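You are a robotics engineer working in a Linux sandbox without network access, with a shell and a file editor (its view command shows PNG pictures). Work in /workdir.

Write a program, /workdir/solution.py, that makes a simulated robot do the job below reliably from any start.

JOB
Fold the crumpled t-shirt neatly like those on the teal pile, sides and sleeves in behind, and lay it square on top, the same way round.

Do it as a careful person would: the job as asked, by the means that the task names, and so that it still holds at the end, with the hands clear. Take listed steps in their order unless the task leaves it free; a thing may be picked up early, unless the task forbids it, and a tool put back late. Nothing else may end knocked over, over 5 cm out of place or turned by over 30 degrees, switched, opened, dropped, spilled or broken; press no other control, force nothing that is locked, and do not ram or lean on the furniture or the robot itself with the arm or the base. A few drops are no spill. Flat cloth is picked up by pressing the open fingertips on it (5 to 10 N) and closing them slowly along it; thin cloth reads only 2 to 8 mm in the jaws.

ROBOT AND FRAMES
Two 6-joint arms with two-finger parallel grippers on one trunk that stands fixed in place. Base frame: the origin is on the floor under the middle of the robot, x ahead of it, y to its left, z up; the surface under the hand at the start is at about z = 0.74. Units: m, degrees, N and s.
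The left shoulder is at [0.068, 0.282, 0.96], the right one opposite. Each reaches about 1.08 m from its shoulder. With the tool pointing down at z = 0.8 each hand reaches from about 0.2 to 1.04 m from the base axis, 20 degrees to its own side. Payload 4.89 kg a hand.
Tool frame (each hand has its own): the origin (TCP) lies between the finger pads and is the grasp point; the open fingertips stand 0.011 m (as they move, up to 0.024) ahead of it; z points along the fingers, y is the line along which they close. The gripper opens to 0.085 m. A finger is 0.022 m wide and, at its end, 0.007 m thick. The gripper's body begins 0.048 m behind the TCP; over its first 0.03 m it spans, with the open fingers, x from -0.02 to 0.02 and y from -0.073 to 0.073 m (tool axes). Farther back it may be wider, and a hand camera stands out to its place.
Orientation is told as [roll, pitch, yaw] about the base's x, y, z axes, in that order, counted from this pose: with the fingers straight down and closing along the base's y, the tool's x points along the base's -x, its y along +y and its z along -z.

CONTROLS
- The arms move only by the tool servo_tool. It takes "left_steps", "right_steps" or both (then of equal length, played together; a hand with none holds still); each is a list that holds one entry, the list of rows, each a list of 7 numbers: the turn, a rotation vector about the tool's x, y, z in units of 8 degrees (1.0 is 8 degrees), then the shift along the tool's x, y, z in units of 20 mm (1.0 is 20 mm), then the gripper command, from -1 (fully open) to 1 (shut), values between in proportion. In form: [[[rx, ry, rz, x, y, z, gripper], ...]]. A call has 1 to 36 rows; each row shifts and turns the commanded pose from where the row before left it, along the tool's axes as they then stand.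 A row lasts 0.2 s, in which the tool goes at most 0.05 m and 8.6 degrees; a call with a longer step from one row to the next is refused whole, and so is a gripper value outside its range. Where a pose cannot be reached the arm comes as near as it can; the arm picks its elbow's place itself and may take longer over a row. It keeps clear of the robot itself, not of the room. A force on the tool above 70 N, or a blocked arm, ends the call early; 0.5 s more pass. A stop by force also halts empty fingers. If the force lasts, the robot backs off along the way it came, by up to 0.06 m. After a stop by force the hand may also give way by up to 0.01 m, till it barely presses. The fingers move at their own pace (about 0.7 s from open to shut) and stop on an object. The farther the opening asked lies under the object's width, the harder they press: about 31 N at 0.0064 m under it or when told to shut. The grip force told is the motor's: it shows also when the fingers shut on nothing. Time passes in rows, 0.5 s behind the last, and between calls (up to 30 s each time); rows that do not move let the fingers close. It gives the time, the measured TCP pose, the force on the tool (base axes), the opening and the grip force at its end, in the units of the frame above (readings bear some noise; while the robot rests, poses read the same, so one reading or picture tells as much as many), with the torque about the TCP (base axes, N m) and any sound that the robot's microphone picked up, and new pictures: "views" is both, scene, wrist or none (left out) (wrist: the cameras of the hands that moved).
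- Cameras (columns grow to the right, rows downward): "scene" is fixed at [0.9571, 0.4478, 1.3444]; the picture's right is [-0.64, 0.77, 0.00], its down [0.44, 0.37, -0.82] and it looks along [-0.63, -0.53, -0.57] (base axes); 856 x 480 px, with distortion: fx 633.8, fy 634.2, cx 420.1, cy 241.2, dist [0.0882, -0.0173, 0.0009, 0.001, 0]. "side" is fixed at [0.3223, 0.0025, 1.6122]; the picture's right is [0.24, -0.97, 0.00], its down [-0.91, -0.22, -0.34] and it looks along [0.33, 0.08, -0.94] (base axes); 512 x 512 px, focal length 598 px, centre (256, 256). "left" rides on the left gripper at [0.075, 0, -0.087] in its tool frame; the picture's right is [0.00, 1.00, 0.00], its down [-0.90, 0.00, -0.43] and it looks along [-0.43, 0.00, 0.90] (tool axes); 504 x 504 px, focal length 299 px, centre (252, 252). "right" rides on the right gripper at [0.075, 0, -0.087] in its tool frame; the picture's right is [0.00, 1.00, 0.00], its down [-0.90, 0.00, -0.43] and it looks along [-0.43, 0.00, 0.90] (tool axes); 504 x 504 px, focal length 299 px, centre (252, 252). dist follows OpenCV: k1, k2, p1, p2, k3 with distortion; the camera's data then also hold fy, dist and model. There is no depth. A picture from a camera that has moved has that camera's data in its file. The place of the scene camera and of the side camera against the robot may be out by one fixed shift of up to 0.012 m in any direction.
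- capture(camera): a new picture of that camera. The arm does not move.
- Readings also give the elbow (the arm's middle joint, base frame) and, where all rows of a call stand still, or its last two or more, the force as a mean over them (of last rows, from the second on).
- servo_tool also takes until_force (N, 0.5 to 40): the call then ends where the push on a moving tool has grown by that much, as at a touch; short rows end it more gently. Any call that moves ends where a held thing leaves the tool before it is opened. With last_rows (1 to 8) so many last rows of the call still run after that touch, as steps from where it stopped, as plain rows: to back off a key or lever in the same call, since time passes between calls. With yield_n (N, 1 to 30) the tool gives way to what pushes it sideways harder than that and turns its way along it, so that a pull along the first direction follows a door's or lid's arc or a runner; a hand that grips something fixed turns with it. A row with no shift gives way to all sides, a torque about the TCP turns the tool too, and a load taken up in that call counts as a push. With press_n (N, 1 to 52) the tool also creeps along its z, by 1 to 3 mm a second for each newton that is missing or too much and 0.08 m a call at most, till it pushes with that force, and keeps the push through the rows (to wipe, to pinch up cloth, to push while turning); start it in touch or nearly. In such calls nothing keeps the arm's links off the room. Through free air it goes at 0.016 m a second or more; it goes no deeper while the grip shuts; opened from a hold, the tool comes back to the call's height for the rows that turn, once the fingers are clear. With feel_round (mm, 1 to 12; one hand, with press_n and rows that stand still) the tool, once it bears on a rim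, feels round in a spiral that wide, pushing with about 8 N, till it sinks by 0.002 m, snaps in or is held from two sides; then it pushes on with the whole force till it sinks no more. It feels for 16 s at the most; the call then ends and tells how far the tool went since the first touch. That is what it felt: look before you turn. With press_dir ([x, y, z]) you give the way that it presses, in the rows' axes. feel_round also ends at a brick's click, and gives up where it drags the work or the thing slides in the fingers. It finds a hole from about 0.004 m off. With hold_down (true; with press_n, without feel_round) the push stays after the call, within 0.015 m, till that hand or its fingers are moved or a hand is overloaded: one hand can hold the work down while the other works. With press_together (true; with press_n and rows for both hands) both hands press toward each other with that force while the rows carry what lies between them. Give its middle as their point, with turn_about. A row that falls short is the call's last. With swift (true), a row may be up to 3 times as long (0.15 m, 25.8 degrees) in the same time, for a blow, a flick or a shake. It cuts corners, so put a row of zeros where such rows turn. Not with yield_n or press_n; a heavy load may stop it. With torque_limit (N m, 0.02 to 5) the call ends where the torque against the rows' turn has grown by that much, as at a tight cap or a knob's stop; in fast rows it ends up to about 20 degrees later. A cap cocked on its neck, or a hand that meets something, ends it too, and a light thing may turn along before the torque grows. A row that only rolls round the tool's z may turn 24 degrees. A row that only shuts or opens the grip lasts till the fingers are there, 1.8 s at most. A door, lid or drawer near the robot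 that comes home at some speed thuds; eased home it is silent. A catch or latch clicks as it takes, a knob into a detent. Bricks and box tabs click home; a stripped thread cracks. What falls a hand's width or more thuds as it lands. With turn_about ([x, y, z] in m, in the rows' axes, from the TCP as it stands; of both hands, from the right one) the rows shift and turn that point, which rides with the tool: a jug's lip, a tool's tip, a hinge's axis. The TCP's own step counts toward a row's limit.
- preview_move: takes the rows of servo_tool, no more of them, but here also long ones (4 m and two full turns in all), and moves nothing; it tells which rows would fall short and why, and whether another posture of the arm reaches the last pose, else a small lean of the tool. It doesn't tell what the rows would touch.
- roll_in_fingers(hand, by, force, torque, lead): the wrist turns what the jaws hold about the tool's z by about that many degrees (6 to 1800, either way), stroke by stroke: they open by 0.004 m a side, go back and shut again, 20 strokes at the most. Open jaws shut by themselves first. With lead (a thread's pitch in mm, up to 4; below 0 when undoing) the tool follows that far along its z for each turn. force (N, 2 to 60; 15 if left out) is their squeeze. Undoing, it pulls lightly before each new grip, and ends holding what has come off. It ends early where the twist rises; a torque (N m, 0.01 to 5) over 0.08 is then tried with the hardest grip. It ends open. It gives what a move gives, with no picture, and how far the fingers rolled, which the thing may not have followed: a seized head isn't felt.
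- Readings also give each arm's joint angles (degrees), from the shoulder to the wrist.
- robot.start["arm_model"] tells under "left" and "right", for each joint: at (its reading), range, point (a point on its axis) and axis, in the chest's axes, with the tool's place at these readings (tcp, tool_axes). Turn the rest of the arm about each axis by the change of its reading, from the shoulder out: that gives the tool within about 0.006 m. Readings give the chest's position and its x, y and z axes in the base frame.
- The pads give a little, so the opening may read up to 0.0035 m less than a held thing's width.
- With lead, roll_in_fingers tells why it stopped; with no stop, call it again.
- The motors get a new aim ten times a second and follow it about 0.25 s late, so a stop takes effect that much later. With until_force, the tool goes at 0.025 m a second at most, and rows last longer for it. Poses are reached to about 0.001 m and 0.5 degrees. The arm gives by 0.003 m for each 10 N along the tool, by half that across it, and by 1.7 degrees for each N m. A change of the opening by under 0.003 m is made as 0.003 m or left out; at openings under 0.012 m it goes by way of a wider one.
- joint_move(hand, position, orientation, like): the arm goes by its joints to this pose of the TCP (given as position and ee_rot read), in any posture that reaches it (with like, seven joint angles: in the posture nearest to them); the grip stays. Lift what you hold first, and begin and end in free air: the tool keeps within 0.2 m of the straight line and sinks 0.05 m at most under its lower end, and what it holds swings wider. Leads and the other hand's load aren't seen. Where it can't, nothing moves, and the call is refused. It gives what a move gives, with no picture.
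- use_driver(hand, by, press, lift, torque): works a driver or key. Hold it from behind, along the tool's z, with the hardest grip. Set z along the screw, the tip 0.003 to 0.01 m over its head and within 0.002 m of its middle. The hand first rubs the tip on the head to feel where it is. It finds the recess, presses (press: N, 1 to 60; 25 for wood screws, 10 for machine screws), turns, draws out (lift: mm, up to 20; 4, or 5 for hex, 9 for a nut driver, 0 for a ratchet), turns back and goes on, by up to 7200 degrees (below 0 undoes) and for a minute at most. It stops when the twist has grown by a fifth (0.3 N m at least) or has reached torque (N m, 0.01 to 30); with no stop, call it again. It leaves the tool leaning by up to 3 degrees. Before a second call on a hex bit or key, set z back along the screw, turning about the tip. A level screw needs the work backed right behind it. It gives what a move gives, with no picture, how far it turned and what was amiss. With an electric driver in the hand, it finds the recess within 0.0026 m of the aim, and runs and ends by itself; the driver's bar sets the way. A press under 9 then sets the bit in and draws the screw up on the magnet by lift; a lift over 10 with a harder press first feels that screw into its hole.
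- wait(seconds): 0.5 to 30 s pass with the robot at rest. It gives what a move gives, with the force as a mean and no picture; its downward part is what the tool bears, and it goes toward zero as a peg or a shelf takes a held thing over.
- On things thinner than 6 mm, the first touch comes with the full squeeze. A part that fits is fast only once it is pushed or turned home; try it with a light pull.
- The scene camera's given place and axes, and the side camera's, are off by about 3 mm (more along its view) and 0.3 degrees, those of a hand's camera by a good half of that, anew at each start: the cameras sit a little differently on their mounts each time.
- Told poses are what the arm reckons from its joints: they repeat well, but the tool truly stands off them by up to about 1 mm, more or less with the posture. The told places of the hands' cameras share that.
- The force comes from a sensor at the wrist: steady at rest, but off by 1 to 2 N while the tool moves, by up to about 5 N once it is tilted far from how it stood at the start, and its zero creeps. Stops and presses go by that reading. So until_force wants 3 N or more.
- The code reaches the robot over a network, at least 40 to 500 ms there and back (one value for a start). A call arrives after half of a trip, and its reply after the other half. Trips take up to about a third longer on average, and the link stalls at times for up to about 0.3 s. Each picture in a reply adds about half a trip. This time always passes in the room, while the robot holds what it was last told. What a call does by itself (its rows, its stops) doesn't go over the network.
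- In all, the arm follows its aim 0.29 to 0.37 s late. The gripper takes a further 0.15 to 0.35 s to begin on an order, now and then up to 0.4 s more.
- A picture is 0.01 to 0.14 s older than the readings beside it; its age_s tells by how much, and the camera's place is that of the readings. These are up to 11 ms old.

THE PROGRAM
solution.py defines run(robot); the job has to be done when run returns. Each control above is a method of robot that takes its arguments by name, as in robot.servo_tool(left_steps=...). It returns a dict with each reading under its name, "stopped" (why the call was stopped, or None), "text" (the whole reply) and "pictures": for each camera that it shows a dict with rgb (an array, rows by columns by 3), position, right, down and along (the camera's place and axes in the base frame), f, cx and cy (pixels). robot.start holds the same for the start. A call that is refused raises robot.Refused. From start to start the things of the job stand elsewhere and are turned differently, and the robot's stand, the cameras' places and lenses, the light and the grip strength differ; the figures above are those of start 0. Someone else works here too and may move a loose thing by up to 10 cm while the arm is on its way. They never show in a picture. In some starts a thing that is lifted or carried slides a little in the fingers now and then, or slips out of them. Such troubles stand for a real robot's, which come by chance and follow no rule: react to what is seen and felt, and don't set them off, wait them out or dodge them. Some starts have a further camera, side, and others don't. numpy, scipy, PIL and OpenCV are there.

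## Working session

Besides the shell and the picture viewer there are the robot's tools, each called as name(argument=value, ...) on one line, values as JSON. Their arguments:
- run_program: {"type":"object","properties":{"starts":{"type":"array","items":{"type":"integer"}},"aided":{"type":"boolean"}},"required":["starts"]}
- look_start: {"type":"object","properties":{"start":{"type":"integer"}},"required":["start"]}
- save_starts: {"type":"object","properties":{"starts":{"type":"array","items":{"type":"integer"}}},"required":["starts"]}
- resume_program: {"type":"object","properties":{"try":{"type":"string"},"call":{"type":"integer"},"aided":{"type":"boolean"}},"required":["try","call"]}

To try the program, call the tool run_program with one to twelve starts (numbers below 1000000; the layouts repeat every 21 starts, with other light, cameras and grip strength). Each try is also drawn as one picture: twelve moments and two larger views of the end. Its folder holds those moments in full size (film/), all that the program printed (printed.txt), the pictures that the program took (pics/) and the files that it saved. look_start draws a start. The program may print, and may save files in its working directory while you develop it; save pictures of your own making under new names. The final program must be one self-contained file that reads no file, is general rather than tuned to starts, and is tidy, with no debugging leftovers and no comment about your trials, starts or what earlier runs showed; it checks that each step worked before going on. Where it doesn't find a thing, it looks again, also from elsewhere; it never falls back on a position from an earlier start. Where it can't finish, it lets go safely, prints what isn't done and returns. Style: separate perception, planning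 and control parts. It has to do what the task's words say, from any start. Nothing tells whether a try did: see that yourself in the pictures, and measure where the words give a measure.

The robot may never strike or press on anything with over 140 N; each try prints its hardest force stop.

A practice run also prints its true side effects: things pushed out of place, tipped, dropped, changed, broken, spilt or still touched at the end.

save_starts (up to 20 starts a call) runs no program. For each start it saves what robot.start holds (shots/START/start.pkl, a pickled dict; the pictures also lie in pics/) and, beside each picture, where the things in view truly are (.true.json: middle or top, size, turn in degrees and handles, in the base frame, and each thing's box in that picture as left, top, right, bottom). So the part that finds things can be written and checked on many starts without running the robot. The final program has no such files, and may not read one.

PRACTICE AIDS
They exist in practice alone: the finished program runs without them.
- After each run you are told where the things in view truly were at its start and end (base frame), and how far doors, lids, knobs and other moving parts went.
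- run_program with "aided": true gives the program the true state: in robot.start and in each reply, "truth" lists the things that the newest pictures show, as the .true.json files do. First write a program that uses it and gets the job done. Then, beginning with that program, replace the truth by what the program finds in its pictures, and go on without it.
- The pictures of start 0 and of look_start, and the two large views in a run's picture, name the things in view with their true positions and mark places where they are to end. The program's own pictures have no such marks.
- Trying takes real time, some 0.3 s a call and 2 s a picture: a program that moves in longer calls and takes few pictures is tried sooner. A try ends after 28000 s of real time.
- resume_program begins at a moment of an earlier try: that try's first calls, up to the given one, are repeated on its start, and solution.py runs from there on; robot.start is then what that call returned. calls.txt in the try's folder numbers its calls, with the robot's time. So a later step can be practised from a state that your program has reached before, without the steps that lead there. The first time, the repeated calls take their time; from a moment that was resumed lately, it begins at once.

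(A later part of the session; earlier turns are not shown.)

```bash
cd /workdir; cat src/c_plan.py src/d_ctl.py
```

```text
# ------------------------------------------------------------------------------------------------
# Planning
# ------------------------------------------------------------------------------------------------

ARM_BASE = (0.06, 0.42, 0.96)   # of the left arm; the right one is its mirror image
UPPER_ARM, FOREARM = 0.425, 0.392
UPPER_ARM_ASIDE = 0.138
WRIST_ASIDE = 0.127
WRIST_LINK = 0.1
WRIST_BEHIND_TIP = 0.267
CAMERA = (0.075, 0.0, -0.112)   # from the fingertips, in the tool's axes
CAMERA_TILT = 25.5
CAMERA_CORNER = (0.1, 0.0, -0.09)
SPARE = 0.012                   # kept in hand at every limit of an arm

HANDY = (0.64, 0.08)            # where both hands work most easily
AIR_LEANS = np.array([(outward, inward) for inward in (0, 12, 24, 36) for outward in range(-42, 73, 6)])
LEAN_COSTS = ((AIR_LEANS / (60, 40)) ** 2).sum(1)
PINCH_LEANS = np.array([0, 8, -8, 16, -16, 24, -24, 30, -30, 38, -38, 45, -45])


class Posture:
    """An arm with its elbow up and its tool at some poses."""

    def __init__(self, hand, poses):
        axes = tool_axes(poses)
        self.base = np.multiply(ARM_BASE, (1, SIDE[hand], 1))
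        self.tip = poses[..., :3]
        self.camera = self.tip + axes @ CAMERA_CORNER
        self.linkage = [self.tip + axes @ (0, side * 0.042, -0.075) for side in (-1, 1)]
        self.wrist = self.tip - WRIST_BEHIND_TIP * axes[..., 2]
        self.radius = distance(self.wrist[..., :2], self.base[:2])
        swing = np.degrees(np.arcsin(np.minimum(1, WRIST_ASIDE / self.radius)))
        self.plane = heading_of(self.wrist - self.base) + SIDE[hand] * swing
        self.outward, self.inward = (np.insert(unit(self.plane - SIDE[hand] * turn), 2, 0, -1)
                                     for turn in (0, 90))
        link = -SIDE[hand] * np.cross(axes[..., 2], self.inward)
        self.knuckle = self.wrist - WRIST_LINK * link / np.linalg.norm(link, axis=-1, keepdims=True)
        self.forearm_end = self.knuckle - WRIST_ASIDE * self.inward
        self.stretch = distance(self.forearm_end, self.base)

    def balls(self):
        """The centres and radii of balls that together hold the arm."""
        cosine = (UPPER_ARM ** 2 + self.stretch ** 2 - FOREARM ** 2) / (2 * UPPER_ARM * self.stretch)
        rise = np.arcsin((self.forearm_end[..., 2] - self.base[2]) / self.stretch)
        slope = (rise + np.arccos(np.clip(cosine, -1, 1)))[..., None]
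        elbow = self.base + UPPER_ARM * (np.cos(slope) * self.outward + np.sin(slope) * (0, 0, 1))
        aside = UPPER_ARM_ASIDE * self.inward
        links = [(self.base + aside, elbow + aside, dict.fromkeys((0.3, 0.48, 0.66, 0.84), 0.055)),
                 (elbow + aside, elbow, dict.fromkeys((-0.3, 0.3, 0.9), 0.069)),
                 (elbow, self.forearm_end, dict.fromkeys((0.25, 0.45, 0.65, 0.85), 0.05)),
                 (self.forearm_end, self.knuckle, {-0.1: 0.06, 0.4: 0.06, 0.85: 0.06}),
                 (self.knuckle, self.wrist, {-0.28: 0.042, 0.5: 0.042}),
                 (self.wrist, self.tip, dict.fromkeys((-0.1, 0.15, 0.35, 0.55, 0.93), 0.044)),
                 (*self.linkage, {0.0: 0.038, 1.0: 0.038}),
                 (self.tip, self.camera, {1.0: 0.03})]
        balls = [(start + share * (end - start), radius)
                 for start, end, radii in links for share, radius in radii.items()]
        return np.stack([centre for centre, _ in balls], -2), np.array([radius for _, radius in balls])

    def clearance(self, other):
        (mine, radii), (theirs, _) = self.balls(), other.balls()
        squares = ((mine ** 2).sum(-1)[..., :, None] + (theirs ** 2).sum(-1)[..., None, :]
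                   - 2 * mine @ np.swapaxes(theirs, -1, -2))
        return (np.sqrt(np.maximum(squares, 0)) - radii - radii[:, None]).min((-1, -2))


class Room:
    """The table's bounds and the pile: where cloth may lie and where the hands can go."""

    def __init__(self, near=0.1, far=np.inf, left=np.inf, pile=None):
        self.near, self.far, self.left, self.pile = near, far, left, pile

    def slack(self, hand, poses, other=None):
        """How far poses lie within reach and clear of the robot, the room and the other hand's poses."""
        arm = Posture(hand, poses)
        margins = [UPPER_ARM + FOREARM - arm.stretch,
                   arm.radius - 0.265,
                   arm.wrist[..., 0] - 0.14,
                   (165 - abs(poses[..., 3] - arm.plane)) / 500,
                   arm.camera[..., 2] - TABLE_Z - 0.012,
                   self.far - 0.07 - np.maximum(arm.tip[..., 0], arm.camera[..., 0] - 0.04),
                   self.left - np.maximum(arm.tip[..., 1] + 0.1, arm.wrist[..., 1] + 0.19)]
        if self.pile is not None:
            margins.append(np.maximum(arm.camera[..., 2] - PILE_Z - 0.005, self.from_pile(arm.camera[..., :2]) - 0.025))
        if other is not None:
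            margins.append(arm.clearance(Posture(OTHER[hand], other)) - 0.005)
        return np.min(margins, axis=0)

    def from_pile(self, points):
        """How far points lie outside the pile's outline."""
        return np.max(abs(self.pile.to_local(points)) - PILE_HALF, -1)

    def over_pile(self, poses):
        """Poses raised where the fingers would touch the pile."""
        if self.pile is None:
            return poses
        floor = PILE_Z + 0.012 - 3 * np.maximum(0, self.from_pile(poses[..., :2]) - 0.025)
        return shifted(poses, up=np.maximum(0, floor - poses[..., 2]))

    def penalty(self, hand, options, other):
        other = None if other is None else other[..., None, :]
        return 1000 * np.maximum(0, SPARE - self.slack(hand, options, other))

    def easiest(self, hand, options, costs, other=None):
        """Of the poses along the last but one axis, the cheapest that is in reach, and its cost."""
        costs = costs + self.penalty(hand, options, other)
        best = costs.argmin(-1)[..., None, None]
        return np.take_along_axis(options, best, -2)[..., 0, :], costs.min(-1)

    @staticmethod
    def leaning(hand, poses):
        """Each pose with each of AIR_LEANS: the fingers point from the arm's base and to the other arm."""
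        outward = heading_of(poses[..., :2] - np.multiply(ARM_BASE[:2], (1, SIDE[hand])))
        ways = np.stack([unit(outward), unit(outward - SIDE[hand] * 90)], -2)
        return poses[..., None, :] + pose((0, 0), 0, 0, AIR_LEANS @ ways)

    def in_air(self, hand, poses, other=None):
        """Poses leant as little as brings them within reach, and their costs."""
        return self.easiest(hand, self.leaning(hand, poses), LEAN_COSTS, other)

    def along(self, hand, path, other=None):
        """A path leant as little and as evenly as keeps it within reach. Its first pose stays."""
        options = self.leaning(hand, path)
        costs = LEAN_COSTS + self.penalty(hand, options, other)
        costs[-1] *= 20
        change = (distance(AIR_LEANS[:, None], AIR_LEANS) / 40) ** 2
        totals = [np.where(LEAN_COSTS == 0, 0, np.inf)]
        for cost in costs[1:]:
            totals.append(cost + (totals[-1] + change).min(1))
        chosen = [totals[-1].argmin()]
        for total in totals[-2::-1]:
            chosen.append((total + change[chosen[-1]]).argmin())
        return options[np.arange(len(path)), chosen[::-1]]

    @staticmethod
    def pinches(point, yaw, top=TABLE_Z):
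        """The poses with both fingertips on the cloth at a point, closing about across the yaw, and their costs.

        The tool leans only about its closing line. If the camera would come too low, it is turned round.
        """
        leans = np.tile(np.concatenate([PINCH_LEANS, [38, 45, 38, 45]]), 3)
        turns = np.tile(np.concatenate([0 * PINCH_LEANS, [180, 180, -180, -180]]), 3)
        skews = np.repeat([0, 25, -25], len(leans) // 3)
        yaws = np.asarray(yaw, float)[..., None] + skews
        heights = top + 0.003 + 0.011 * abs(np.sin(np.radians(leans)))
        options = pose(np.asarray(point)[..., None, :], heights, yaws + turns, leans[:, None] * unit(yaws))
        return options, (leans / 30) ** 2 + abs(turns) / 180 + abs(skews) / 12

    def pinching(self, hand, point, yaw, other=None, top=TABLE_Z):
        """The easiest pose for a pinch, and its cost."""
        return self.easiest(hand, *self.pinches(point, yaw, top), other)

    def pinching_pair(self, targets):
        """The easiest poses for pinching at a frame with each hand."""
        lefts, left_costs = self.pinches(targets["left"].origin, targets["left"].heading)
        rights, right_costs = self.pinches(targets["right"].origin, targets["right"].heading)
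        rights, costs = self.easiest("right", np.tile(rights, (len(lefts), 1, 1)), right_costs, lefts)
        best = np.argmin(costs + left_costs + self.penalty("left", lefts, None))
        return {"left": lefts[best], "right": rights[best]}

    def viewpoint(self, hand, target, height, other=None):
        """A pose from which the hand's camera has a target in the clear part of its picture."""
        xs = np.arange(min(target[0], self.far - 0.2) + 0.07, 0.3, -0.02)
        y = SIDE[hand] * np.clip(SIDE[hand] * target[1], -0.05, 0.5)
        y = min(y, self.left - 0.22)
        above = height - CAMERA[2] - TABLE_Z
        ahead = np.degrees(np.arctan2(target[0] - xs + CAMERA[0], above)) - CAMERA_TILT + 15
        aside = 0.7 * np.degrees(np.arctan2(target[1] - y, above))
        options = pose(np.stack(np.broadcast_arrays(xs, y), -1), height, 0,
                       np.stack(np.broadcast_arrays(ahead, aside), -1))
        return self.easiest(hand, options, 0.01 * np.arange(len(xs)), other)[0]

    def crowding(self, points, drawn_back):
        """How far cloth at these points would stick out over the table's edges or on to the pile."""
        xs, ys = points[..., 0], points[..., 1]
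        overlaps = [0.015 - self.from_pile(points), 0.003 - self.from_pile(points - drawn_back),
                    self.near - xs, xs - self.far + 0.03, ys - self.left + 0.03]
        return np.maximum(0, np.max(overlaps, axis=0).max(-1))

    def place(self, headings, footprint, moments, preferred=0.0, draw=0.0):
        """The frame in which cloth fits on the table and the hands reach what they have to, and its cost.

        footprint: (ahead, left) points of the cloth. moments: a weight and, for each hand that takes
        part, (ahead, left, z, yaw); z is None for a pinch. draw: how far the cloth is later drawn back.
        """
        xs = max(self.near, 0.36) + np.arange(0.01, 0.3, 0.01)
        ys = max(self.pile.origin[1], -0.3) + np.arange(0.1, 0.56, 0.01)
        x, y, heading = (values.ravel() for values in np.meshgrid(xs, ys, headings))
        origins, axes = np.stack([x, y], -1), np.stack([unit(heading), unit(heading + 90)], 1)
        cloth = origins[:, None] + footprint @ axes
        costs = 1000 * self.crowding(cloth, draw * axes[:, :1]) + ((heading - preferred) / 25) ** 2
        costs += 8 * distance(cloth.mean(1), HANDY) ** 2
        for count, (weight, places) in zip(np.geomspace(1200, 30, len(moments)), moments):
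            keep = np.argsort(costs)[:int(count)]
            origins, axes, heading, costs = (values[keep] for values in (origins, axes, heading, costs))
            other = None
            for hand, (ahead, left, z, yaw) in places.items():
                points = origins + (ahead, left) @ axes
                other, cost = (self.pinching(hand, points, heading + yaw, other) if z is None
                               else self.in_air(hand, pose(points, z, heading + yaw), other))
                costs += weight * cost
        best = costs.argmin()
        return Frame(origins[best], float(heading[best])), costs[best]

    def run_ahead(self, frame, half_span, z, longest):
        """How far ahead in a frame both hands get, at this height and spacing."""
        aheads = np.arange(longest, 0.1, -0.01)
        costs = sum(self.in_air(hand, pose(frame.at(aheads[:, None], SIDE[hand] * half_span), z,
                                           frame.heading))[1] for hand in HANDS)
        return aheads[np.argmin(np.maximum(costs, 3.5))]


HEM_INSET = 0.013           # a hem corner is held this far inside the hem
CORNER_HALF = BODY_HALF - 0.02
HEM_HOLD = 0.022            # where a side fold is held, above the hem
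SIDE_HOLD = {"right": 0.087, "left": 0.098}     # where a side is held so that it folds at SIDE_FOLD
SHOULDER_HOLD = HEM_TO_PRINT + SHOULDER
LAYING_START = (0.275, 0.2)     # where the shoulder and the hem of a shirt hung by its right side come down
STACK_HALF = 0.06           # half the spacing of the hands on the cross fold
STROKE = 0.03               # how far the opened fingers stroke over the cross fold
LONGEST_DRAW = 0.2
HANG_Z = TABLE_Z + LENGTH - 0.01    # the collar of a shirt held by the hem just touches the table


def shirt_footprint(right, left, sleeve_right, sleeve_left, sleeves_from=0.27):
    return np.vstack([box((0, LENGTH - 0.03), (-right, left), 0.06),
                      box((sleeves_from, 0.39), (-sleeve_right, sleeve_left), 0.06)])


def abreast(ahead, half_span, z=None):
    return {hand: (ahead, SIDE[hand] * half_span, z, 0) for hand in HANDS}


def in_line(lefts, z=None):
    shoulder, hem = np.broadcast_to(lefts, 2)
    return {"left": (SHOULDER_HOLD, shoulder, z, 0), "right": (HEM_HOLD, hem, z, 0)}


def plan_trail(room):
    """Where the shirt is drawn out by one corner; its far end lies at the frame's origin."""
    held = (0.52, 0, 0.77, 0)
    moments = [(1, {"left": held, "right": (0.06, -0.08, None, 30)}),
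               (0.5, {"left": held, "right": (0.0, 0.03, 0.85, 0)}),
               (1, {"left": (-0.03, 0, 1.33, 0)})]
    return room.place(np.arange(10, 81, 10), box((-0.02, 0.5), (-0.13, 0.11), 0.06), moments, preferred=40)[0]


def plan_spread(room):
    """The frame of the hem for spreading the shirt out."""
    footprint = shirt_footprint(BODY_HALF + 0.01, BODY_HALF + 0.01, SLEEVE_HALF - 0.01, SLEEVE_HALF, 0.2)
    moments = [(1, abreast(0.0, CORNER_HALF)), (1, abreast(0.06, CORNER_HALF)), (1, in_line(-SIDE_FOLD)),
               (1, abreast(0.22, 0.24, 0.77)), (0.5, abreast(0.3, 0.14, HANG_Z)),
               (0.02, abreast(LENGTH + 0.02, 0.14, HANG_Z))]
    return room.place(np.arange(-20, 21, 5), footprint - (0.01, 0), moments)[0]


def plan_folding(room, preferred):
    """The frame of the hem for the shirt with its right side tucked in."""
    footprint = shirt_footprint(SIDE_FOLD + 0.015, BODY_HALF - 0.03, SIDE_FOLD + 0.015, BODY_HALF + 0.03)
    plans = []
    for draw in (0.0, 0.09, 0.18):
        middle = HEM_TO_PRINT - CROSS_FOLD - draw
        moments = [(2, {hand: (middle, 0.015 + SIDE[hand] * STACK_HALF, None, -SIDE[hand] * 90) for hand in HANDS}),
                   (1, in_line(SIDE_FOLD + 0.01)), (1, in_line(-SIDE_FOLD - 0.01, 0.76)),
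                   (1, in_line(LAYING_START, 1.1)), (0.5, in_line(-0.07, 0.91))]
        hem, cost = room.place(np.arange(15, 51, 5), footprint - (0.005, 0), moments, preferred, draw)
        plans.append((cost + 4 * draw, draw, hem))
    return min(plans)[-1]


def cross_fold_holds(fold):
    return {hand: Frame(fold.at(0, SIDE[hand] * STACK_HALF), fold.heading - SIDE[hand] * 90) for hand in HANDS}


def plan_drawing(room, fold):
    """How far the shirt has to be drawn back till the right hand reaches its cross fold nearly upright."""
    ways = np.arange(0, LONGEST_DRAW, 0.01)
    holds = fold.at(-ways[:, None], -STACK_HALF)
    costs = room.pinching("right", holds, np.full(len(ways), fold.heading + 90))[1]
    return ways[np.argmin(np.maximum(costs, 0.1))]


def plan_laying(room, grips, fold):
    """Paths that lay a shirt held at its cross fold on the pile, the best first.

    The hands lean back towards the end, as far as there is room, to bring the fold down flat.
    """
    plans = []
    for lean in (40, 30, 20, 10, 0):
        stations = [(0.13, 0.24, 0), (0.126, 0.205, 0.2 * lean), (-0.06, 0.04, 0.9 * lean), (-0.09, 0.02, lean)]
        paths = {hand: [carried(grip, fold, room.pile.moved(ahead), PILE_Z + z, tilt) for ahead, z, tilt in stations]
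                 for hand, grip in grips.items()}
        ends = {hand: shifted(path[-1], -STROKE * room.pile.ahead) for hand, path in paths.items()}
        right, right_cost = room.in_air("right", ends["right"], ends["left"])
        _, left_cost = room.in_air("left", ends["left"], right)
        plans.append((min(right_cost, 30) + left_cost - lean / 200, paths))
    return [paths for _, paths in sorted(plans, key=lambda plan: plan[0])]

# ------------------------------------------------------------------------------------------------
# Control
# ------------------------------------------------------------------------------------------------

JAWS_OPEN = 0.085
PINCH_GAP = 0.04
PINCH_PRESS = 6             # N
STRETCH_FORCE = 3           # N
MAX_ROWS = 36
ROW_TURN = 7.5              # degrees in a row
FAST, STEADY, SLOW = 0.048, 0.036, 0.022    # metres in a row
PARKED = {hand: pose((0.48, SIDE[hand] * 0.36), 1.1) for hand in HANDS}


class Arms:
    """Moves the two hands together along paths of poses, and pinches and releases cloth."""

    def __init__(self, robot, room):
        self.robot, self.room = robot, room
        self.reply = robot.start
        self.yaw = {hand: self.reply[f"{hand}_ee_rot"][2] for hand in HANDS}
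        self.gap = {hand: 0.0 if self.reply[f"{hand}_finger_gap"] < 0.012 else JAWS_OPEN for hand in HANDS}

    def at(self, hand):
        return pose_from_reading(self.reply[f"{hand}_position"], self.reply[f"{hand}_ee_rot"], self.yaw[hand])

    def picture(self, hand):
        return self.reply["pictures"][hand]

    def spacing(self):
        return distance(*(self.at(hand)[:3] for hand in HANDS))

    def steps(self, poses, gaps):
        """The servo's arguments for these poses and jaw gaps, one of each for every row and hand."""
        steps = {}
        for hand, path in poses.items():
            path = np.vstack([self.at(hand), path])
            axes = tool_axes(path)
            back = axes[:-1].transpose(0, 2, 1)
            turns = Rotation.from_matrix(back @ axes[1:]).as_rotvec(degrees=True)
            shifts = np.einsum("nij,nj->ni", back, np.diff(path[:, :3] - FINGERTIP * axes[..., 2], axis=0))
            grips = 1 - 2 * np.broadcast_to(gaps[hand], len(turns)) / JAWS_OPEN
            steps[f"{hand}_steps"] = [np.column_stack([turns / 8, shifts / 0.02, grips]).tolist()]
        return steps

    def servo(self, poses, gaps, **options):
        try:
            self.reply = self.robot.servo_tool(**self.steps(poses, gaps), **options)
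        except self.robot.Refused as refusal:
            raise StepFailed(f"a move was refused: {refusal}") from refusal
        for hand, path in poses.items():
            self.yaw[hand], self.gap[hand] = path[-1][3], np.ravel(gaps[hand])[-1]

    def rows(self, paths, speed, exact):
        """Poses for each row through the waypoints, which the hands pass at the same moments."""
        waypoints = np.stack([np.vstack([self.at(hand), path]) for hand, path in paths.items()], 1)
        counts = (distance(waypoints[1:, :, :3], waypoints[:-1, :, :3]).max(1) / 0.04).astype(int) + 1
        legs = [np.linspace(start, goal, count + 1)[1:] for start, goal, count in zip(waypoints, waypoints[1:], counts)]
        knots = dict(zip(paths, np.swapaxes(np.concatenate([waypoints[:1], *legs]), 0, 1)))
        if not exact:
            wanted = {hand: np.vstack([path[0], self.room.over_pile(path[1:])]) for hand, path in knots.items()}
            for hand in sorted(wanted, reverse=True) * len(wanted):
                knots[hand] = self.room.along(hand, wanted[hand], knots.get(OTHER[hand], self.at(OTHER[hand])))

        knots = np.stack(list(knots.values()), 1)
        turn = distance(knots[1:, :, 3:], knots[:-1, :, 3:])
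        travel = distance(knots[1:, :, :3], knots[:-1, :, :3]) + FINGERTIP * np.radians(turn)
        effort = np.cumsum([0, *np.maximum(travel / speed, turn / ROW_TURN).max(1) + 1e-6])
        stops = effort[np.cumsum([0, *counts])]
        moments = np.concatenate([np.linspace(start, goal, int(goal - start) + 2)[1:]
                                  for start, goal in zip(stops, stops[1:])])
        rows = np.apply_along_axis(lambda values: np.interp(moments, effort, values), 0, knots)
        return dict(zip(paths, np.swapaxes(rows, 0, 1)))

    def reaches(self, paths):
        """Whether the robot's own preview finds a short move within reach."""
        rows = {hand: path[-MAX_ROWS:] for hand, path in self.rows(paths, FAST, exact=False).items()}
        try:
            return "fall short" not in self.robot.preview_move(**self.steps(rows, self.gap))["text"]
        except self.robot.Refused:
            return False

    def move(self, paths, speed=FAST, gap=None, look=False, exact=False):
        """Go through waypoints. A repeated waypoint is a pause of one row.

        Unless the move is exact, the tools lean as their reach demands and rise over the pile.
        """
        rows = self.rows(paths, speed, exact)
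        gaps = {hand: self.gap[hand] if gap is None else gap for hand in rows}
        if look:
            rows = {hand: np.vstack([path, path[-1]]) for hand, path in rows.items()}
        total = len(next(iter(rows.values())))
        for first in range(0, total, MAX_ROWS):
            part = {hand: path[first:first + MAX_ROWS] for hand, path in rows.items()}
            self.servo(part, gaps, **({"views": "wrist"} if look and first + MAX_ROWS >= total else {}))
            self.check_holds()
            if self.reply["stopped"]:
                raise StepFailed(self.reply["stopped"])
            for hand, path in part.items():
                if distance(self.at(hand)[:3], path[-1, :3]) > 0.02:
                    raise StepFailed(f"the {hand} hand fell short")

    def holds(self, hand, thickness=0.001):
        return self.gap[hand] == 0 and self.reply[f"{hand}_finger_gap"] > thickness

    def check_holds(self):
        empty = [hand for hand in HANDS if self.gap[hand] == 0 and not self.holds(hand)]
        self.gap.update(dict.fromkeys(empty, PINCH_GAP))
        if empty:
            raise StepFailed(f"the {empty[0]} hand holds no cloth")

    def press(self, gaps, hands, force):
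        """Press the fingertips down on the cloth while the jaws go through these gaps."""
        here = {hand: self.at(hand) for hand in hands}
        down = -np.mean([tool_axes(here[hand])[2] for hand in hands], axis=0)
        self.servo({hand: [here[hand]] * len(gaps) for hand in hands}, dict.fromkeys(hands, gaps),
                   press_n=force, press_dir=(down / np.linalg.norm(down)).tolist())

    def pinch(self, grips, gap):
        """From above the poses, set the open fingertips on the cloth and close them along it."""
        self.move({hand: [shifted(grip, up=0.012), grip] for hand, grip in grips.items()}, gap=gap, exact=True)
        self.press(gap * np.array([1, 1, 0.75, 0.5, 0.25, 0]), list(grips), PINCH_PRESS)
        self.check_holds()

    def unpinch(self, hands, gap):
        """Open the jaws along the table, which smooths the pinched ridge out again, and rise."""
        self.press(gap * np.array([0, 0, 0.3, 0.6, 0.8, 1]), hands, PINCH_PRESS / 2)
        self.move({hand: shifted(self.at(hand), up=0.08) for hand in hands})

    def release(self, hands, gap=0.035, sweep=(0.0, 0.0), lift=0.006):
        """Open the jaws, stroke the ridge over by a sweep that lifts a little, and rise."""
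        paths = {}
        for hand in hands:
            here = self.at(hand)
            paths[hand] = [here] * 4 + [shifted(here, sweep, lift), shifted(here, sweep, 0.07)]
        self.move(paths, gap=gap)

    def stretch(self, limit):
        """Draw one hand away from the other till the cloth between them is taut; gives their spacing."""
        travel = np.arange(0.005, max(limit - self.spacing(), 0.006), 0.005)[:MAX_ROWS]
        paths = {hand: shifted(self.at(hand), travel[:, None] * unit(heading_of(self.at(hand) - self.at(other))))
                 for hand, other in OTHER.items()}
        hand = max(("right", "left"),
                   key=lambda hand: min(0.02, self.room.slack(hand, paths[hand], self.at(OTHER[hand])).min()))
        self.servo({hand: paths[hand]}, {hand: 0.0}, until_force=STRETCH_FORCE)
        self.check_holds()
        return self.spacing()

    def let_go(self):
        """Lower what is still held, open both hands, lift them clear and park them."""
        here = {hand: self.at(hand) for hand in HANDS}
        low = {hand: pose(at[:2], min(at[2], PILE_Z + 0.03), at[3]) if self.holds(hand) else at
               for hand, at in here.items()}
        with suppress(StepFailed):
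            self.move(low)
        here = {hand: self.at(hand) for hand in HANDS}
        with suppress(StepFailed):
            self.move({hand: [at] * 5 + [shifted(at, up=max(0.0, 0.9 - at[2]))] for hand, at in here.items()},
                      gap=PINCH_GAP)
        for hand in ("left", "right", "left"):
            with suppress(StepFailed):
                self.move({hand: PARKED[hand]}, gap=PINCH_GAP)
```

```bash
cd /workdir; cat src/e_job.py src/z_dev.py tools/r1.py tools/x2.py; ls runs/029_start10 runs/029_start10/pics | head -60
```

```text
# ------------------------------------------------------------------------------------------------
# The job
# ------------------------------------------------------------------------------------------------

LOOK_Z = 1.28
SURVEY = [((0.66, 0.36), (0.66, -0.26)), ((0.85, 0.3), (0.85, -0.1)), ((0.45, 0.2), (0.45, -0.35))]
HEAP_AREA = 0.02            # the least that the shirt covers when all of it is on the table
CORNER_TO_CORNER = 0.47     # the least length of the shirt when it is drawn out by a corner
DIAGONAL = 0.54             # hands farther apart hold a sleeve and the opposite hem corner
MAX_STEPS = 24
DEEP_PINCH_GAP = 0.08
WITH_TUCKED_SIDE = 0.005    # the least that the jaws read with both the body and a tucked side in them
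FOLDING_HEADINGS = (30, 45, 20)     # tried in turn


class Folding:
    def __init__(self, robot):
        self.room = Room()
        self.arms = Arms(robot, self.room)
        self.focus = None       # where the shirt is expected
        self.turn = {}          # for each hand, its yaw less the heading of what it holds
        self.corner = 90        # the heading of the corner by which the shirt is next shaken out
        self.headings = cycle(FOLDING_HEADINGS)
        self.steps = []         # those done since the shirt was last shaken out

    # Looking

    def survey(self):
        """Find the pile, the shirt and the table's bounds."""
        for targets in SURVEY:
            self.arms.move({hand: self.room.viewpoint(hand, target, LOOK_Z)
                            for hand, target in zip(HANDS, targets)}, gap=JAWS_OPEN, look=True)
            pictures = [self.arms.picture(hand) for hand in ("right", "left")]
            self.room.pile = self.room.pile or find_pile(pictures[0]) or find_pile(pictures[1])
            if self.room.pile is None:
                continue
            shirt = max((Shirt(picture, self.room.pile) for picture in pictures), key=lambda seen: seen.area)
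            if shirt.found:
                self.focus = shirt.middle
                self.room.near, self.room.far, self.room.left = find_table(pictures[1], shirt.middle)
                return
        raise StepFailed("the shirt or the pile was not found")

    def look(self):
        """Look at the whole shirt with the left hand, and at the pile with the right."""
        if self.focus is None:
            self.survey()
        for height in (LOOK_Z, LOOK_Z + 0.06):
            left = self.room.viewpoint("left", self.focus, height)
            x, y = self.room.pile.origin
            right = self.room.viewpoint("right", (x, min(y, left[1] - 0.28)), 1.15, left)
            self.arms.move({"left": left, "right": right}, gap=JAWS_OPEN, look=True)
            self.room.pile = find_pile(self.arms.picture("right"), self.room.pile) or self.room.pile
            shirt = Shirt(self.arms.picture("left"), self.room.pile, self.room.near)
            if shirt.found:
                self.focus = (shirt.points.min(0) + shirt.points.max(0)) / 2
                if shirt.whole:
                    break
        return shirt

    def glance(self):
        """Look at the shirt with the right hand while the left holds it."""
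        view = self.room.viewpoint("right", self.focus, LOOK_Z, self.arms.at("left"))
        self.arms.move({"right": view}, gap=JAWS_OPEN, look=True)
        shirt = Shirt(self.arms.picture("right"), self.room.pile)
        if not shirt.found:
            raise StepFailed("the shirt is not in sight")
        return shirt

    # Handling

    def grasp(self, shirt, targets, gap=PINCH_GAP):
        """Pinch the shirt at a point for each hand, closing across the target frame's heading."""
        other = self.arms.at("left") if self.arms.holds("left") else None
        grips = self.room.pinching_pair(targets) if len(targets) == 2 else {
            hand: self.room.pinching(hand, target.origin, target.heading, other)[0] for hand, target in targets.items()}
        above = {hand: shifted(grips[hand], up=0.1) if hand in grips else PARKED[hand]
                 for hand in HANDS if not self.arms.holds(hand)}
        self.arms.move(above, gap=gap, look=True)
        for hand, grip in grips.items():
            close_up = TopView(self.arms.picture(hand), shirt.view.height, jaws_open=False)
            if close_up.differs_from(shirt.view, grip[:2], 0.05):
                raise StepFailed("the shirt has moved")
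        self.arms.pinch(grips, gap)
        self.turn.update({hand: grips[hand][3] - targets[hand].heading for hand in grips})
        return grips

    def grasp_corner(self, shirt, hand, scores):
        """Pinch the corner with the highest score; the heading of what is held is out of the cloth."""
        tip = shirt.tip(scores - (self.room.from_pile(shirt.points) < 0.02))
        yaw = wrapped(tip.heading - 25, 180) + 25
        self.grasp(shirt, {hand: Frame(tip.at(0.019), yaw)})
        self.turn[hand] = wrapped(self.turn[hand] + yaw - tip.heading - 180)

    def holding(self, hand, point, z, heading, lean=(0.0, 0.0)):
        """The pose that has what a hand holds at a point and at this heading."""
        return pose(point, z, heading + self.turn[hand], lean)

    def follow(self, waypoints, speed=FAST, **options):
        self.arms.move({hand: [waypoint[hand] for waypoint in waypoints] for hand in HANDS}, speed, **options)

    def trail(self):
        """Hang the shirt from the left hand and draw it out on the table."""
        lane = plan_trail(self.room)
        stations = [(-0.03, 1.34)] * 5 + [(-0.01, 1.275), (0.48, 0.83), (0.52, 0.77)]
        yaw = wrapped(lane.heading + self.turn["left"])
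        here = self.arms.at("left")
        path = [shifted(here, up=max(0.0, 1.0 - here[2]))] + [pose(lane.at(ahead), z, yaw) for ahead, z in stations]
        self.follow([{"left": station, "right": PARKED["right"]} for station in path])
        self.focus = lane.at(0.14)
        return lane

    def hang_between_corners(self):
        """Stretch the shirt between the two held corners and lay it down, moving away from the robot."""
        hem = plan_spread(self.room)

        def pair(ahead, z, span):
            middle = min(0.0, 0.25 - span / 2)
            return {hand: pose(hem.at(ahead, middle + SIDE[hand] * span / 2), z,
                               wrapped(hem.heading + SIDE[hand] * 90 + self.turn[hand])) for hand in HANDS}

        loose = min(self.arms.spacing() - 0.01, 0.43)
        raised = {hand: shifted(self.arms.at(hand), up=0.15) for hand in HANDS}
        self.follow([raised] + [pair(0.0, 1.22, loose)] * 3)
        span = self.arms.stretch(0.6) - 0.012
        run = self.room.run_ahead(hem, 0.24, 0.77, 0.34)
        stations = [(-0.03, 1.14)] * 4 + [(-0.02, 1.09), (run - 0.04, 1.125 - run), (run, 0.77)]
        self.follow([pair(ahead, z, span) for ahead, z in stations], STEADY)
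        self.focus = hem.at(0.16)
        return hem, span

    def shake_out(self, shirt):
        """Go from corner to corner till the shirt hangs by its sleeves and lies with its hem to the robot.

        The left hand takes what should be a sleeve. Drawn out by it, the shirt has its other sleeve at
        the right of its far end. Laid down by a diagonal, it has the free sleeve nearest to the robot,
        on the side of the hand that holds the hem corner.
        """
        offsets = shirt.points - shirt.middle
        self.grasp_corner(shirt, "left", offsets @ unit(self.corner) + np.linalg.norm(offsets, axis=1))
        self.corner = 90
        lane = self.trail()
        shirt = self.glance()
        if distance(shirt.points, self.arms.at("left")[:2]).max() < CORNER_TO_CORNER:
            self.corner = lane.heading + 180
            self.arms.release(["left"])
            return
        scores = shirt.points @ unit(lane.heading - 130)
        for _ in range(4):
            self.grasp_corner(shirt, "right", scores)
            hem, span = self.hang_between_corners()
            self.arms.release(["right"])
            shirt = self.glance()
            if shirt.hem(hem.heading):
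                self.arms.release(["left"])
                return
            offsets = hem.to_local(shirt.points) - hem.to_local(self.arms.at("left")[:2])
            scores, nearness = np.linalg.norm(offsets, axis=1), -offsets[:, 0]
            if span > DIAGONAL and offsets[nearness.argmax(), 1] < -span / 2:
                scores = nearness
            elif span > DIAGONAL:
                self.arms.release(["left"])
                self.grasp_corner(shirt, "left", nearness)
        self.lay_aside()

    def spread(self, shirt):
        """Hang the shirt from its hem corners and lay it out flat, moving towards the robot.

        Where the hands can't go as far as the collar should lie, the spare length is laid in a pleat.
        """
        hem = shirt.hem(0)
        corners = dict(zip(("right", "left"), shirt.near_corners(hem.heading)))
        self.grasp(shirt, {hand: Frame(corner, hem.heading).moved(HEM_INSET, -SIDE[hand] * 0.02)
                           for hand, corner in corners.items()})
        goal = plan_spread(self.room)

        def pair(ahead, z, span):
            return {hand: self.holding(hand, goal.at(ahead, SIDE[hand] * span / 2), z, goal.heading)
                    for hand in HANDS}

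        loose = self.arms.spacing() - PINCH_GAP
        self.follow([pair(0.05, 0.86, loose), pair(0.24, HANG_Z + 0.05, loose)])
        span = self.arms.stretch(loose + 0.08) - 0.01
        run = self.room.run_ahead(goal, span / 2, HANG_Z + 0.02, LENGTH + 0.02)
        stations = [(run, HANG_Z + 0.04)] * 5 + [(run - 0.005, HANG_Z)]
        pleat = (LENGTH + 0.02 - run) / 2
        if pleat > 0.01:
            turning = HANG_Z - (run - 0.065)
            stations += [(0.06, turning), (0.06 + pleat, turning - pleat)]
        stations += [(0.05, TABLE_Z + 0.035), (HEM_INSET, TABLE_Z + 0.016)]
        down = {hand: self.room.pinching(hand, goal.at(HEM_INSET, SIDE[hand] * span / 2), goal.heading)[0]
                for hand in HANDS}
        self.follow([pair(ahead, z, span) for ahead, z in stations] + [down], STEADY)
        self.arms.unpinch(HANDS, 1.1 * PINCH_GAP)
        self.focus = goal.at(run / 2)
        self.corner = goal.heading - 55

    def grasp_side(self, shirt, side, at_hem):
        """Pinch a side's fold line at the shoulder and at the hem; gives the frame of that line at the hem."""
        outline = shirt.outline
        top = outline.mark.moved(SHOULDER, SIDE[side] * SIDE_HOLD[side])
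        foot = outline.mark.moved(outline.hem_at(at_hem) + HEM_HOLD, at_hem)
        self.grasp(shirt, {"left": top, "right": foot})
        return Frame(foot.origin, heading_of(top.origin - foot.origin)).moved(-HEM_HOLD)

    def side_line(self, frame, span, lefts, z):
        """The right hand near the hem and the left one at the shoulder, each so far left in a frame."""
        shoulder, hem = np.broadcast_to(lefts, 2)
        ahead = HEM_HOLD + np.sqrt(span ** 2 - (shoulder - hem) ** 2)
        return {"left": self.holding("left", frame.at(ahead, shoulder), TABLE_Z + z, frame.heading),
                "right": self.holding("right", frame.at(HEM_HOLD, hem), TABLE_Z + z, frame.heading)}

    def tuck_right(self, shirt):
        """Hang the shirt from its right fold line and lay it down over the trailing side and sleeve."""
        hem_middle = (shirt.outline.hem_width("left") - shirt.outline.hem_width("right")) / 2
        line = self.grasp_side(shirt, "right", hem_middle - SIDE_FOLD_AT_HEM)
        goal = plan_folding(self.room, next(self.headings))
        raised = {hand: shifted(self.arms.at(hand), 0.02 * line.left, 0.05) for hand in HANDS}
        span = max(self.arms.spacing(), SHOULDER_HOLD - HEM_HOLD) + 0.007
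        midway = Frame((line.origin + goal.origin) / 2, (line.heading + goal.heading) / 2)
        stations = [(0.1, 0.38)] + [(LAYING_START, 0.37)] * 4
        stations += [(LAYING_START, 0.335), (0.195, 0.255), (-0.045, 0.03), (0.016 - SIDE_FOLD, 0.014)]
        self.follow([raised, self.side_line(midway, span - 0.015, 0.02, 0.2)]
                    + [self.side_line(goal, span, *station) for station in stations], STEADY)
        self.arms.release(HANDS, 0.02, -0.025 * goal.left)
        self.focus = goal.at(LENGTH / 2, 0.06)

    def tuck_left(self, shirt):
        """Lift the left fold line over the body and lower it outwards over the trailing side and sleeve."""
        line = self.grasp_side(shirt, "left", 2 * SIDE_FOLD_AT_HEM - shirt.outline.hem_width("right"))
        span = self.arms.spacing() + 0.003
        stations = [(-0.02, 0.04)] + [(-0.165, 0.168)] * 3 + [(-0.15, 0.135), (-0.03, 0.03), (0.0, 0.014)]
        self.follow([self.side_line(line, span, *station) for station in stations], STEADY)
        self.arms.release(HANDS, 0.02, 0.025 * line.left)
        self.focus = line.at(LENGTH / 2, -SIDE_FOLD)

    def draw_nearer(self, shirt):
        """Draw the shirt lengthwise by its hem, till both hands reach its middle with ease."""
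        fold = shirt.outline.cross_fold()
        hem = fold.moved(CROSS_FOLD - shirt.outline.length + HEM_HOLD)
        grip = self.grasp(shirt, {"right": hem})["right"]
        way = -(plan_drawing(self.room, fold) + 0.015) * fold.ahead
        self.arms.move({"right": [shifted(grip, 0.1 * way, 0.006), shifted(grip, way, 0.004)]}, SLOW)
        self.arms.release(["right"])
        self.focus = self.focus + way / 2

    def stack(self, shirt):
        """Lift the shirt across its middle and lay it on the pile, so that the hem half goes under.

        The pinch is deep and takes the tucked sides with it, which keeps them from falling open.
        """
        fold = shirt.outline.cross_fold()
        grips = self.grasp(shirt, cross_fold_holds(fold), DEEP_PINCH_GAP)
        if not all(self.arms.holds(hand, WITH_TUCKED_SIDE) for hand in HANDS):
            self.arms.unpinch(HANDS, DEEP_PINCH_GAP)
            raise StepFailed("a pinch missed the tucked side")
        taut = {hand: shifted(grip, SIDE[hand] * 0.003 * fold.left) for hand, grip in grips.items()}

        def over(frame, ahead, z):
            return {hand: carried(taut[hand], fold, frame.moved(ahead), PILE_Z + z) for hand in HANDS}

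        peel = [over(fold, *station) for station in ((0.005, -0.01), (0.15, 0.15), (0.15, 0.25))]
        self.follow(peel + [over(self.room.pile, 0.13, 0.255)] * 3, STEADY, look=True)
        for hand in HANDS:
            seen = find_pile(self.arms.picture(hand), self.room.pile, jaws_open=False)
            if seen and distance(seen.origin, self.room.pile.origin) > 0.015:
                self.room.pile = seen
        layings = plan_laying(self.room, taut, fold)
        self.arms.move(next(filter(self.arms.reaches, layings), layings[0]), SLOW)
        with suppress(StepFailed):
            self.arms.release(HANDS, 0.022, -STROKE * self.room.pile.ahead, 0.013)
        self.inspect()

    def inspect(self):
        """Look at the pile from above and judge the shirt on it."""
        view = self.room.viewpoint("right", self.room.pile.origin, 1.15, PARKED["left"])
        self.arms.move({"left": PARKED["left"], "right": view}, gap=JAWS_OPEN, look=True)
        fault = stack_fault(self.arms.picture("right"), self.room.pile)
        if fault:
            raise StepFailed(f"the shirt is on the pile, but {fault}")

    def take_off(self, _shirt):
        """Take a badly laid shirt off the pile and draw it out on the table."""
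        pile = self.room.pile
        aside = shifted(PARKED["right"], (0, min(0.0, pile.origin[1] + 0.15)))
        grip = self.room.pinching("left", pile.at(0.06, 0.06), pile.heading, aside, STACK_Z - 0.004)[0]
        self.arms.move({"left": shifted(grip, up=0.1), "right": aside}, gap=PINCH_GAP)
        self.arms.pinch({"left": grip}, 1.5 * PINCH_GAP)
        self.turn["left"] = 0
        self.lay_aside()

    def lay_aside(self):
        """Draw the shirt out by the left hand and let it go, so that a corner lies at its far end."""
        self.corner = self.trail().heading + 180
        self.arms.release(["left"])

    def put_down(self):
        """Bring what is still in the air back to the free part of the table, and let go."""
        lifted = [hand for hand in HANDS if self.arms.holds(hand) and self.arms.at(hand)[2] > PILE_Z]
        with suppress(StepFailed):
            if "left" in lifted:
                self.arms.release(["right"])
                self.lay_aside()
            elif lifted:
                lane = plan_trail(self.room)
                self.focus = lane.at(0.1)
                self.follow([{"left": pose(lane.at(0.5), 1.05), "right": pose(lane.at(0.06), z, self.arms.yaw["right"])}
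                             for z in (1.25, 1.25, 0.8)])
        self.arms.let_go()

    # Deciding

    def next_step(self, shirt):
        """The step that the shirt's state calls for."""
        if self.stack in self.steps and shirt.area < HEAP_AREA:
            return self.take_off
        if not shirt.found:
            self.focus = None
            raise StepFailed("the shirt is not in sight")
        outline = shirt.outline
        steps = []
        if outline and outline.spread_out and -30 < outline.mark.heading < 100:
            self.corner = outline.mark.heading + 55
            if outline.full_length and outline.is_strip():
                too_far = plan_drawing(self.room, outline.cross_fold()) > 0.015
                steps.append(self.draw_nearer if too_far else self.stack)
            elif outline.full_length and outline.is_tucked("right") and outline.is_open("left"):
                steps.append(self.tuck_left)
            elif outline.is_open("right"):
                steps.append(self.tuck_right)
        face_down = not outline and self.spread in self.steps
        if shirt.hem(0) and not face_down:
            steps.append(self.spread)
        return next((step for step in steps if self.steps.count(step) < 3), self.shake_out)

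    def work(self):
        """Do step after step till the shirt lies folded on the pile; gives whether it does."""
        for _ in range(MAX_STEPS):
            try:
                shirt = self.look()
                step = self.next_step(shirt)
                self.steps = [] if step == self.shake_out else self.steps + [step]
                step(shirt)
                if step == self.stack:
                    return True
            except StepFailed as failure:
                print(f"A step did not work: {failure}.")
                self.put_down()
        return False


def run(robot):
    if Folding(robot).work():
        print("The t-shirt lies folded on the pile.")
    else:
        print("Not done: the t-shirt does not lie folded on the pile.")
import time
class Spy:
    def __init__(s,robot):
        s.r=robot; s.start=robot.start; s.Refused=robot.Refused; s.n=0; s.t0=time.time(); s.truth=robot.start.get('truth')
    def __getattr__(s,name):
        def call(**k):
            r=getattr(s.r,name)(**k); s.n+=1
            import sys; f=sys._getframe(1); names=[]
            while f and f.f_code.co_name!='run': names.append(f.f_code.co_name); f=f.f_back
            tag='/'.join(n for n in names[::-1] if n not in('servo','move','follow'))
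            if 'left_position' in r:
                print(f"[{s.n}] {tag} t={r['t']} real={time.time()-s.t0:.0f}",' | '.join(f"{h[0]} {np.round(r[h+'_position'],3).tolist()} {np.round(r[h+'_ee_rot']).astype(int).tolist()} F{np.linalg.norm(r[h+'_force']):.0f} g{r[h+'_finger_gap']*1000:.1f}" for h in HANDS),(r['stopped'] or '')[:90],*['REACH '+l[l.find('row'):][:200] for l in r['text'].split('\n') if 'out of reach' in l],flush=True)
            return r
        return call
def fs(f): return None if f is None else (f.origin.round(3).tolist(),round(float(f.heading),1))
def tell(job,s):
    print('SHIRT area',round(s.area,3),'whole',s.whole,'mark',fs(s.mark),'hem',fs(s.hem(0)),'corners',np.round(s.near_corners(0),3).tolist(),'pile',fs(job.room.pile),flush=True)
    o=s.outline
    if o and len(o.aheads)>3: print('  OUTLINE collar %.3f length %.3f spread %s'%(o.collar,o.length,o.spread_out),*['| %s print %.3f hem %.3f min %.3f out %.3f tucked %s'%(h,o.edge(h)(0),o.edge(h)(-o.length),o.widths[h].min(),np.max(SIDE[h]*o.local[:,1]-o.edge(h)(o.local[:,0])),o.is_tucked(h)) for h in HANDS],flush=True)
    return s
_look=Folding.look; _next=Folding.next_step; _pf=plan_folding; _fp=find_pile; _sf=stack_fault; _run=run; _pd=plan_drawing
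def look(self):
    s=_look(self); r=self.room
    if not self.steps: print('ROOM %.3f %.3f %.3f'%(r.near,r.far,r.left))
    return tell(self,s) if s.found else s
def next_step(self,s):
    step=_next(self,s); print('STEP',step.__name__,'draw %.2f'%_pd(self.room,s.outline.cross_fold()) if step==self.draw_nearer else ''); return step
Folding.look=look; Folding.next_step=next_step
LAST=[None]
def plan_folding(room,preferred):
    f=LAST[0]=_pf(room,preferred); print('PLAN',fs(f)); return f
def find_pile(p,near=None,jaws_open=True):
    f=_fp(p,near,jaws_open)
    if not jaws_open: print('HOVER',fs(f))
    return f
def stack_fault(picture,pile):
    v=TopView(picture,STACK_Z); reg=distance(GRID,pile.origin)<0.3; m=find_print(v,reg); L=pile.to_local(GRID[v.cloth&reg]); fault=_sf(picture,pile)
    W=[L[abs(L[:,0]-a)<0.004,1] for a in (-0.1,-0.05,0,0.05,0.085)]
    print('INSPECT',fault is None,'pile',fs(pile),'print',None if m is None else ((pile.to_local(m.origin)-PILE_PRINT).round(3).tolist(),round(m.heading-pile.heading,1)),'extent',L.min(0).round(3),L.max(0).round(3),fault)
    print('WIDTHS',[(round(float(w.max()),3),round(float(w.min()),3),round(float(np.ptp(w)),3)) for w in W if len(w)])
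    return None if KEEP else fault
KEEP=False; MAX_STEPS=13
def run(robot):
    _run(Spy(robot)); print('.'*1500)
MAX_STEPS=17; _sf2=stack_fault; N=[0]
def stack_fault(picture,pile):
    N[0]+=1; _sf2(picture,pile)
    return 'forced' if N[0]==1 else None
runs/029_start10:
calls.txt
film
film.png
pics
printed.txt
solution.py

runs/029_start10/pics:
000_left.json
000_left.png
000_right.json
000_right.png
000_scene.json
000_scene.png
000_side.json
000_side.png
001_left.json
001_left.png
001_right.json
001_right.png
002_left.json
002_left.png
002_right.json
002_right.png
004_left.json
004_left.png
004_right.json
004_right.png
012_right.json
012_right.png
013_right.json
013_right.png
022_left.json
022_left.png
022_right.json
022_right.png
023_left.json
023_left.png
023_right.json
023_right.png
024_left.json
024_left.png
024_right.json
024_right.png
031_right.json
031_right.png
032_right.json
032_right.png
040_left.json
040_left.png
040_right.json
040_right.png
042_left.json
042_left.png
042_right.json
042_right.png
043_left.json
043_left.png
043_right.json
```

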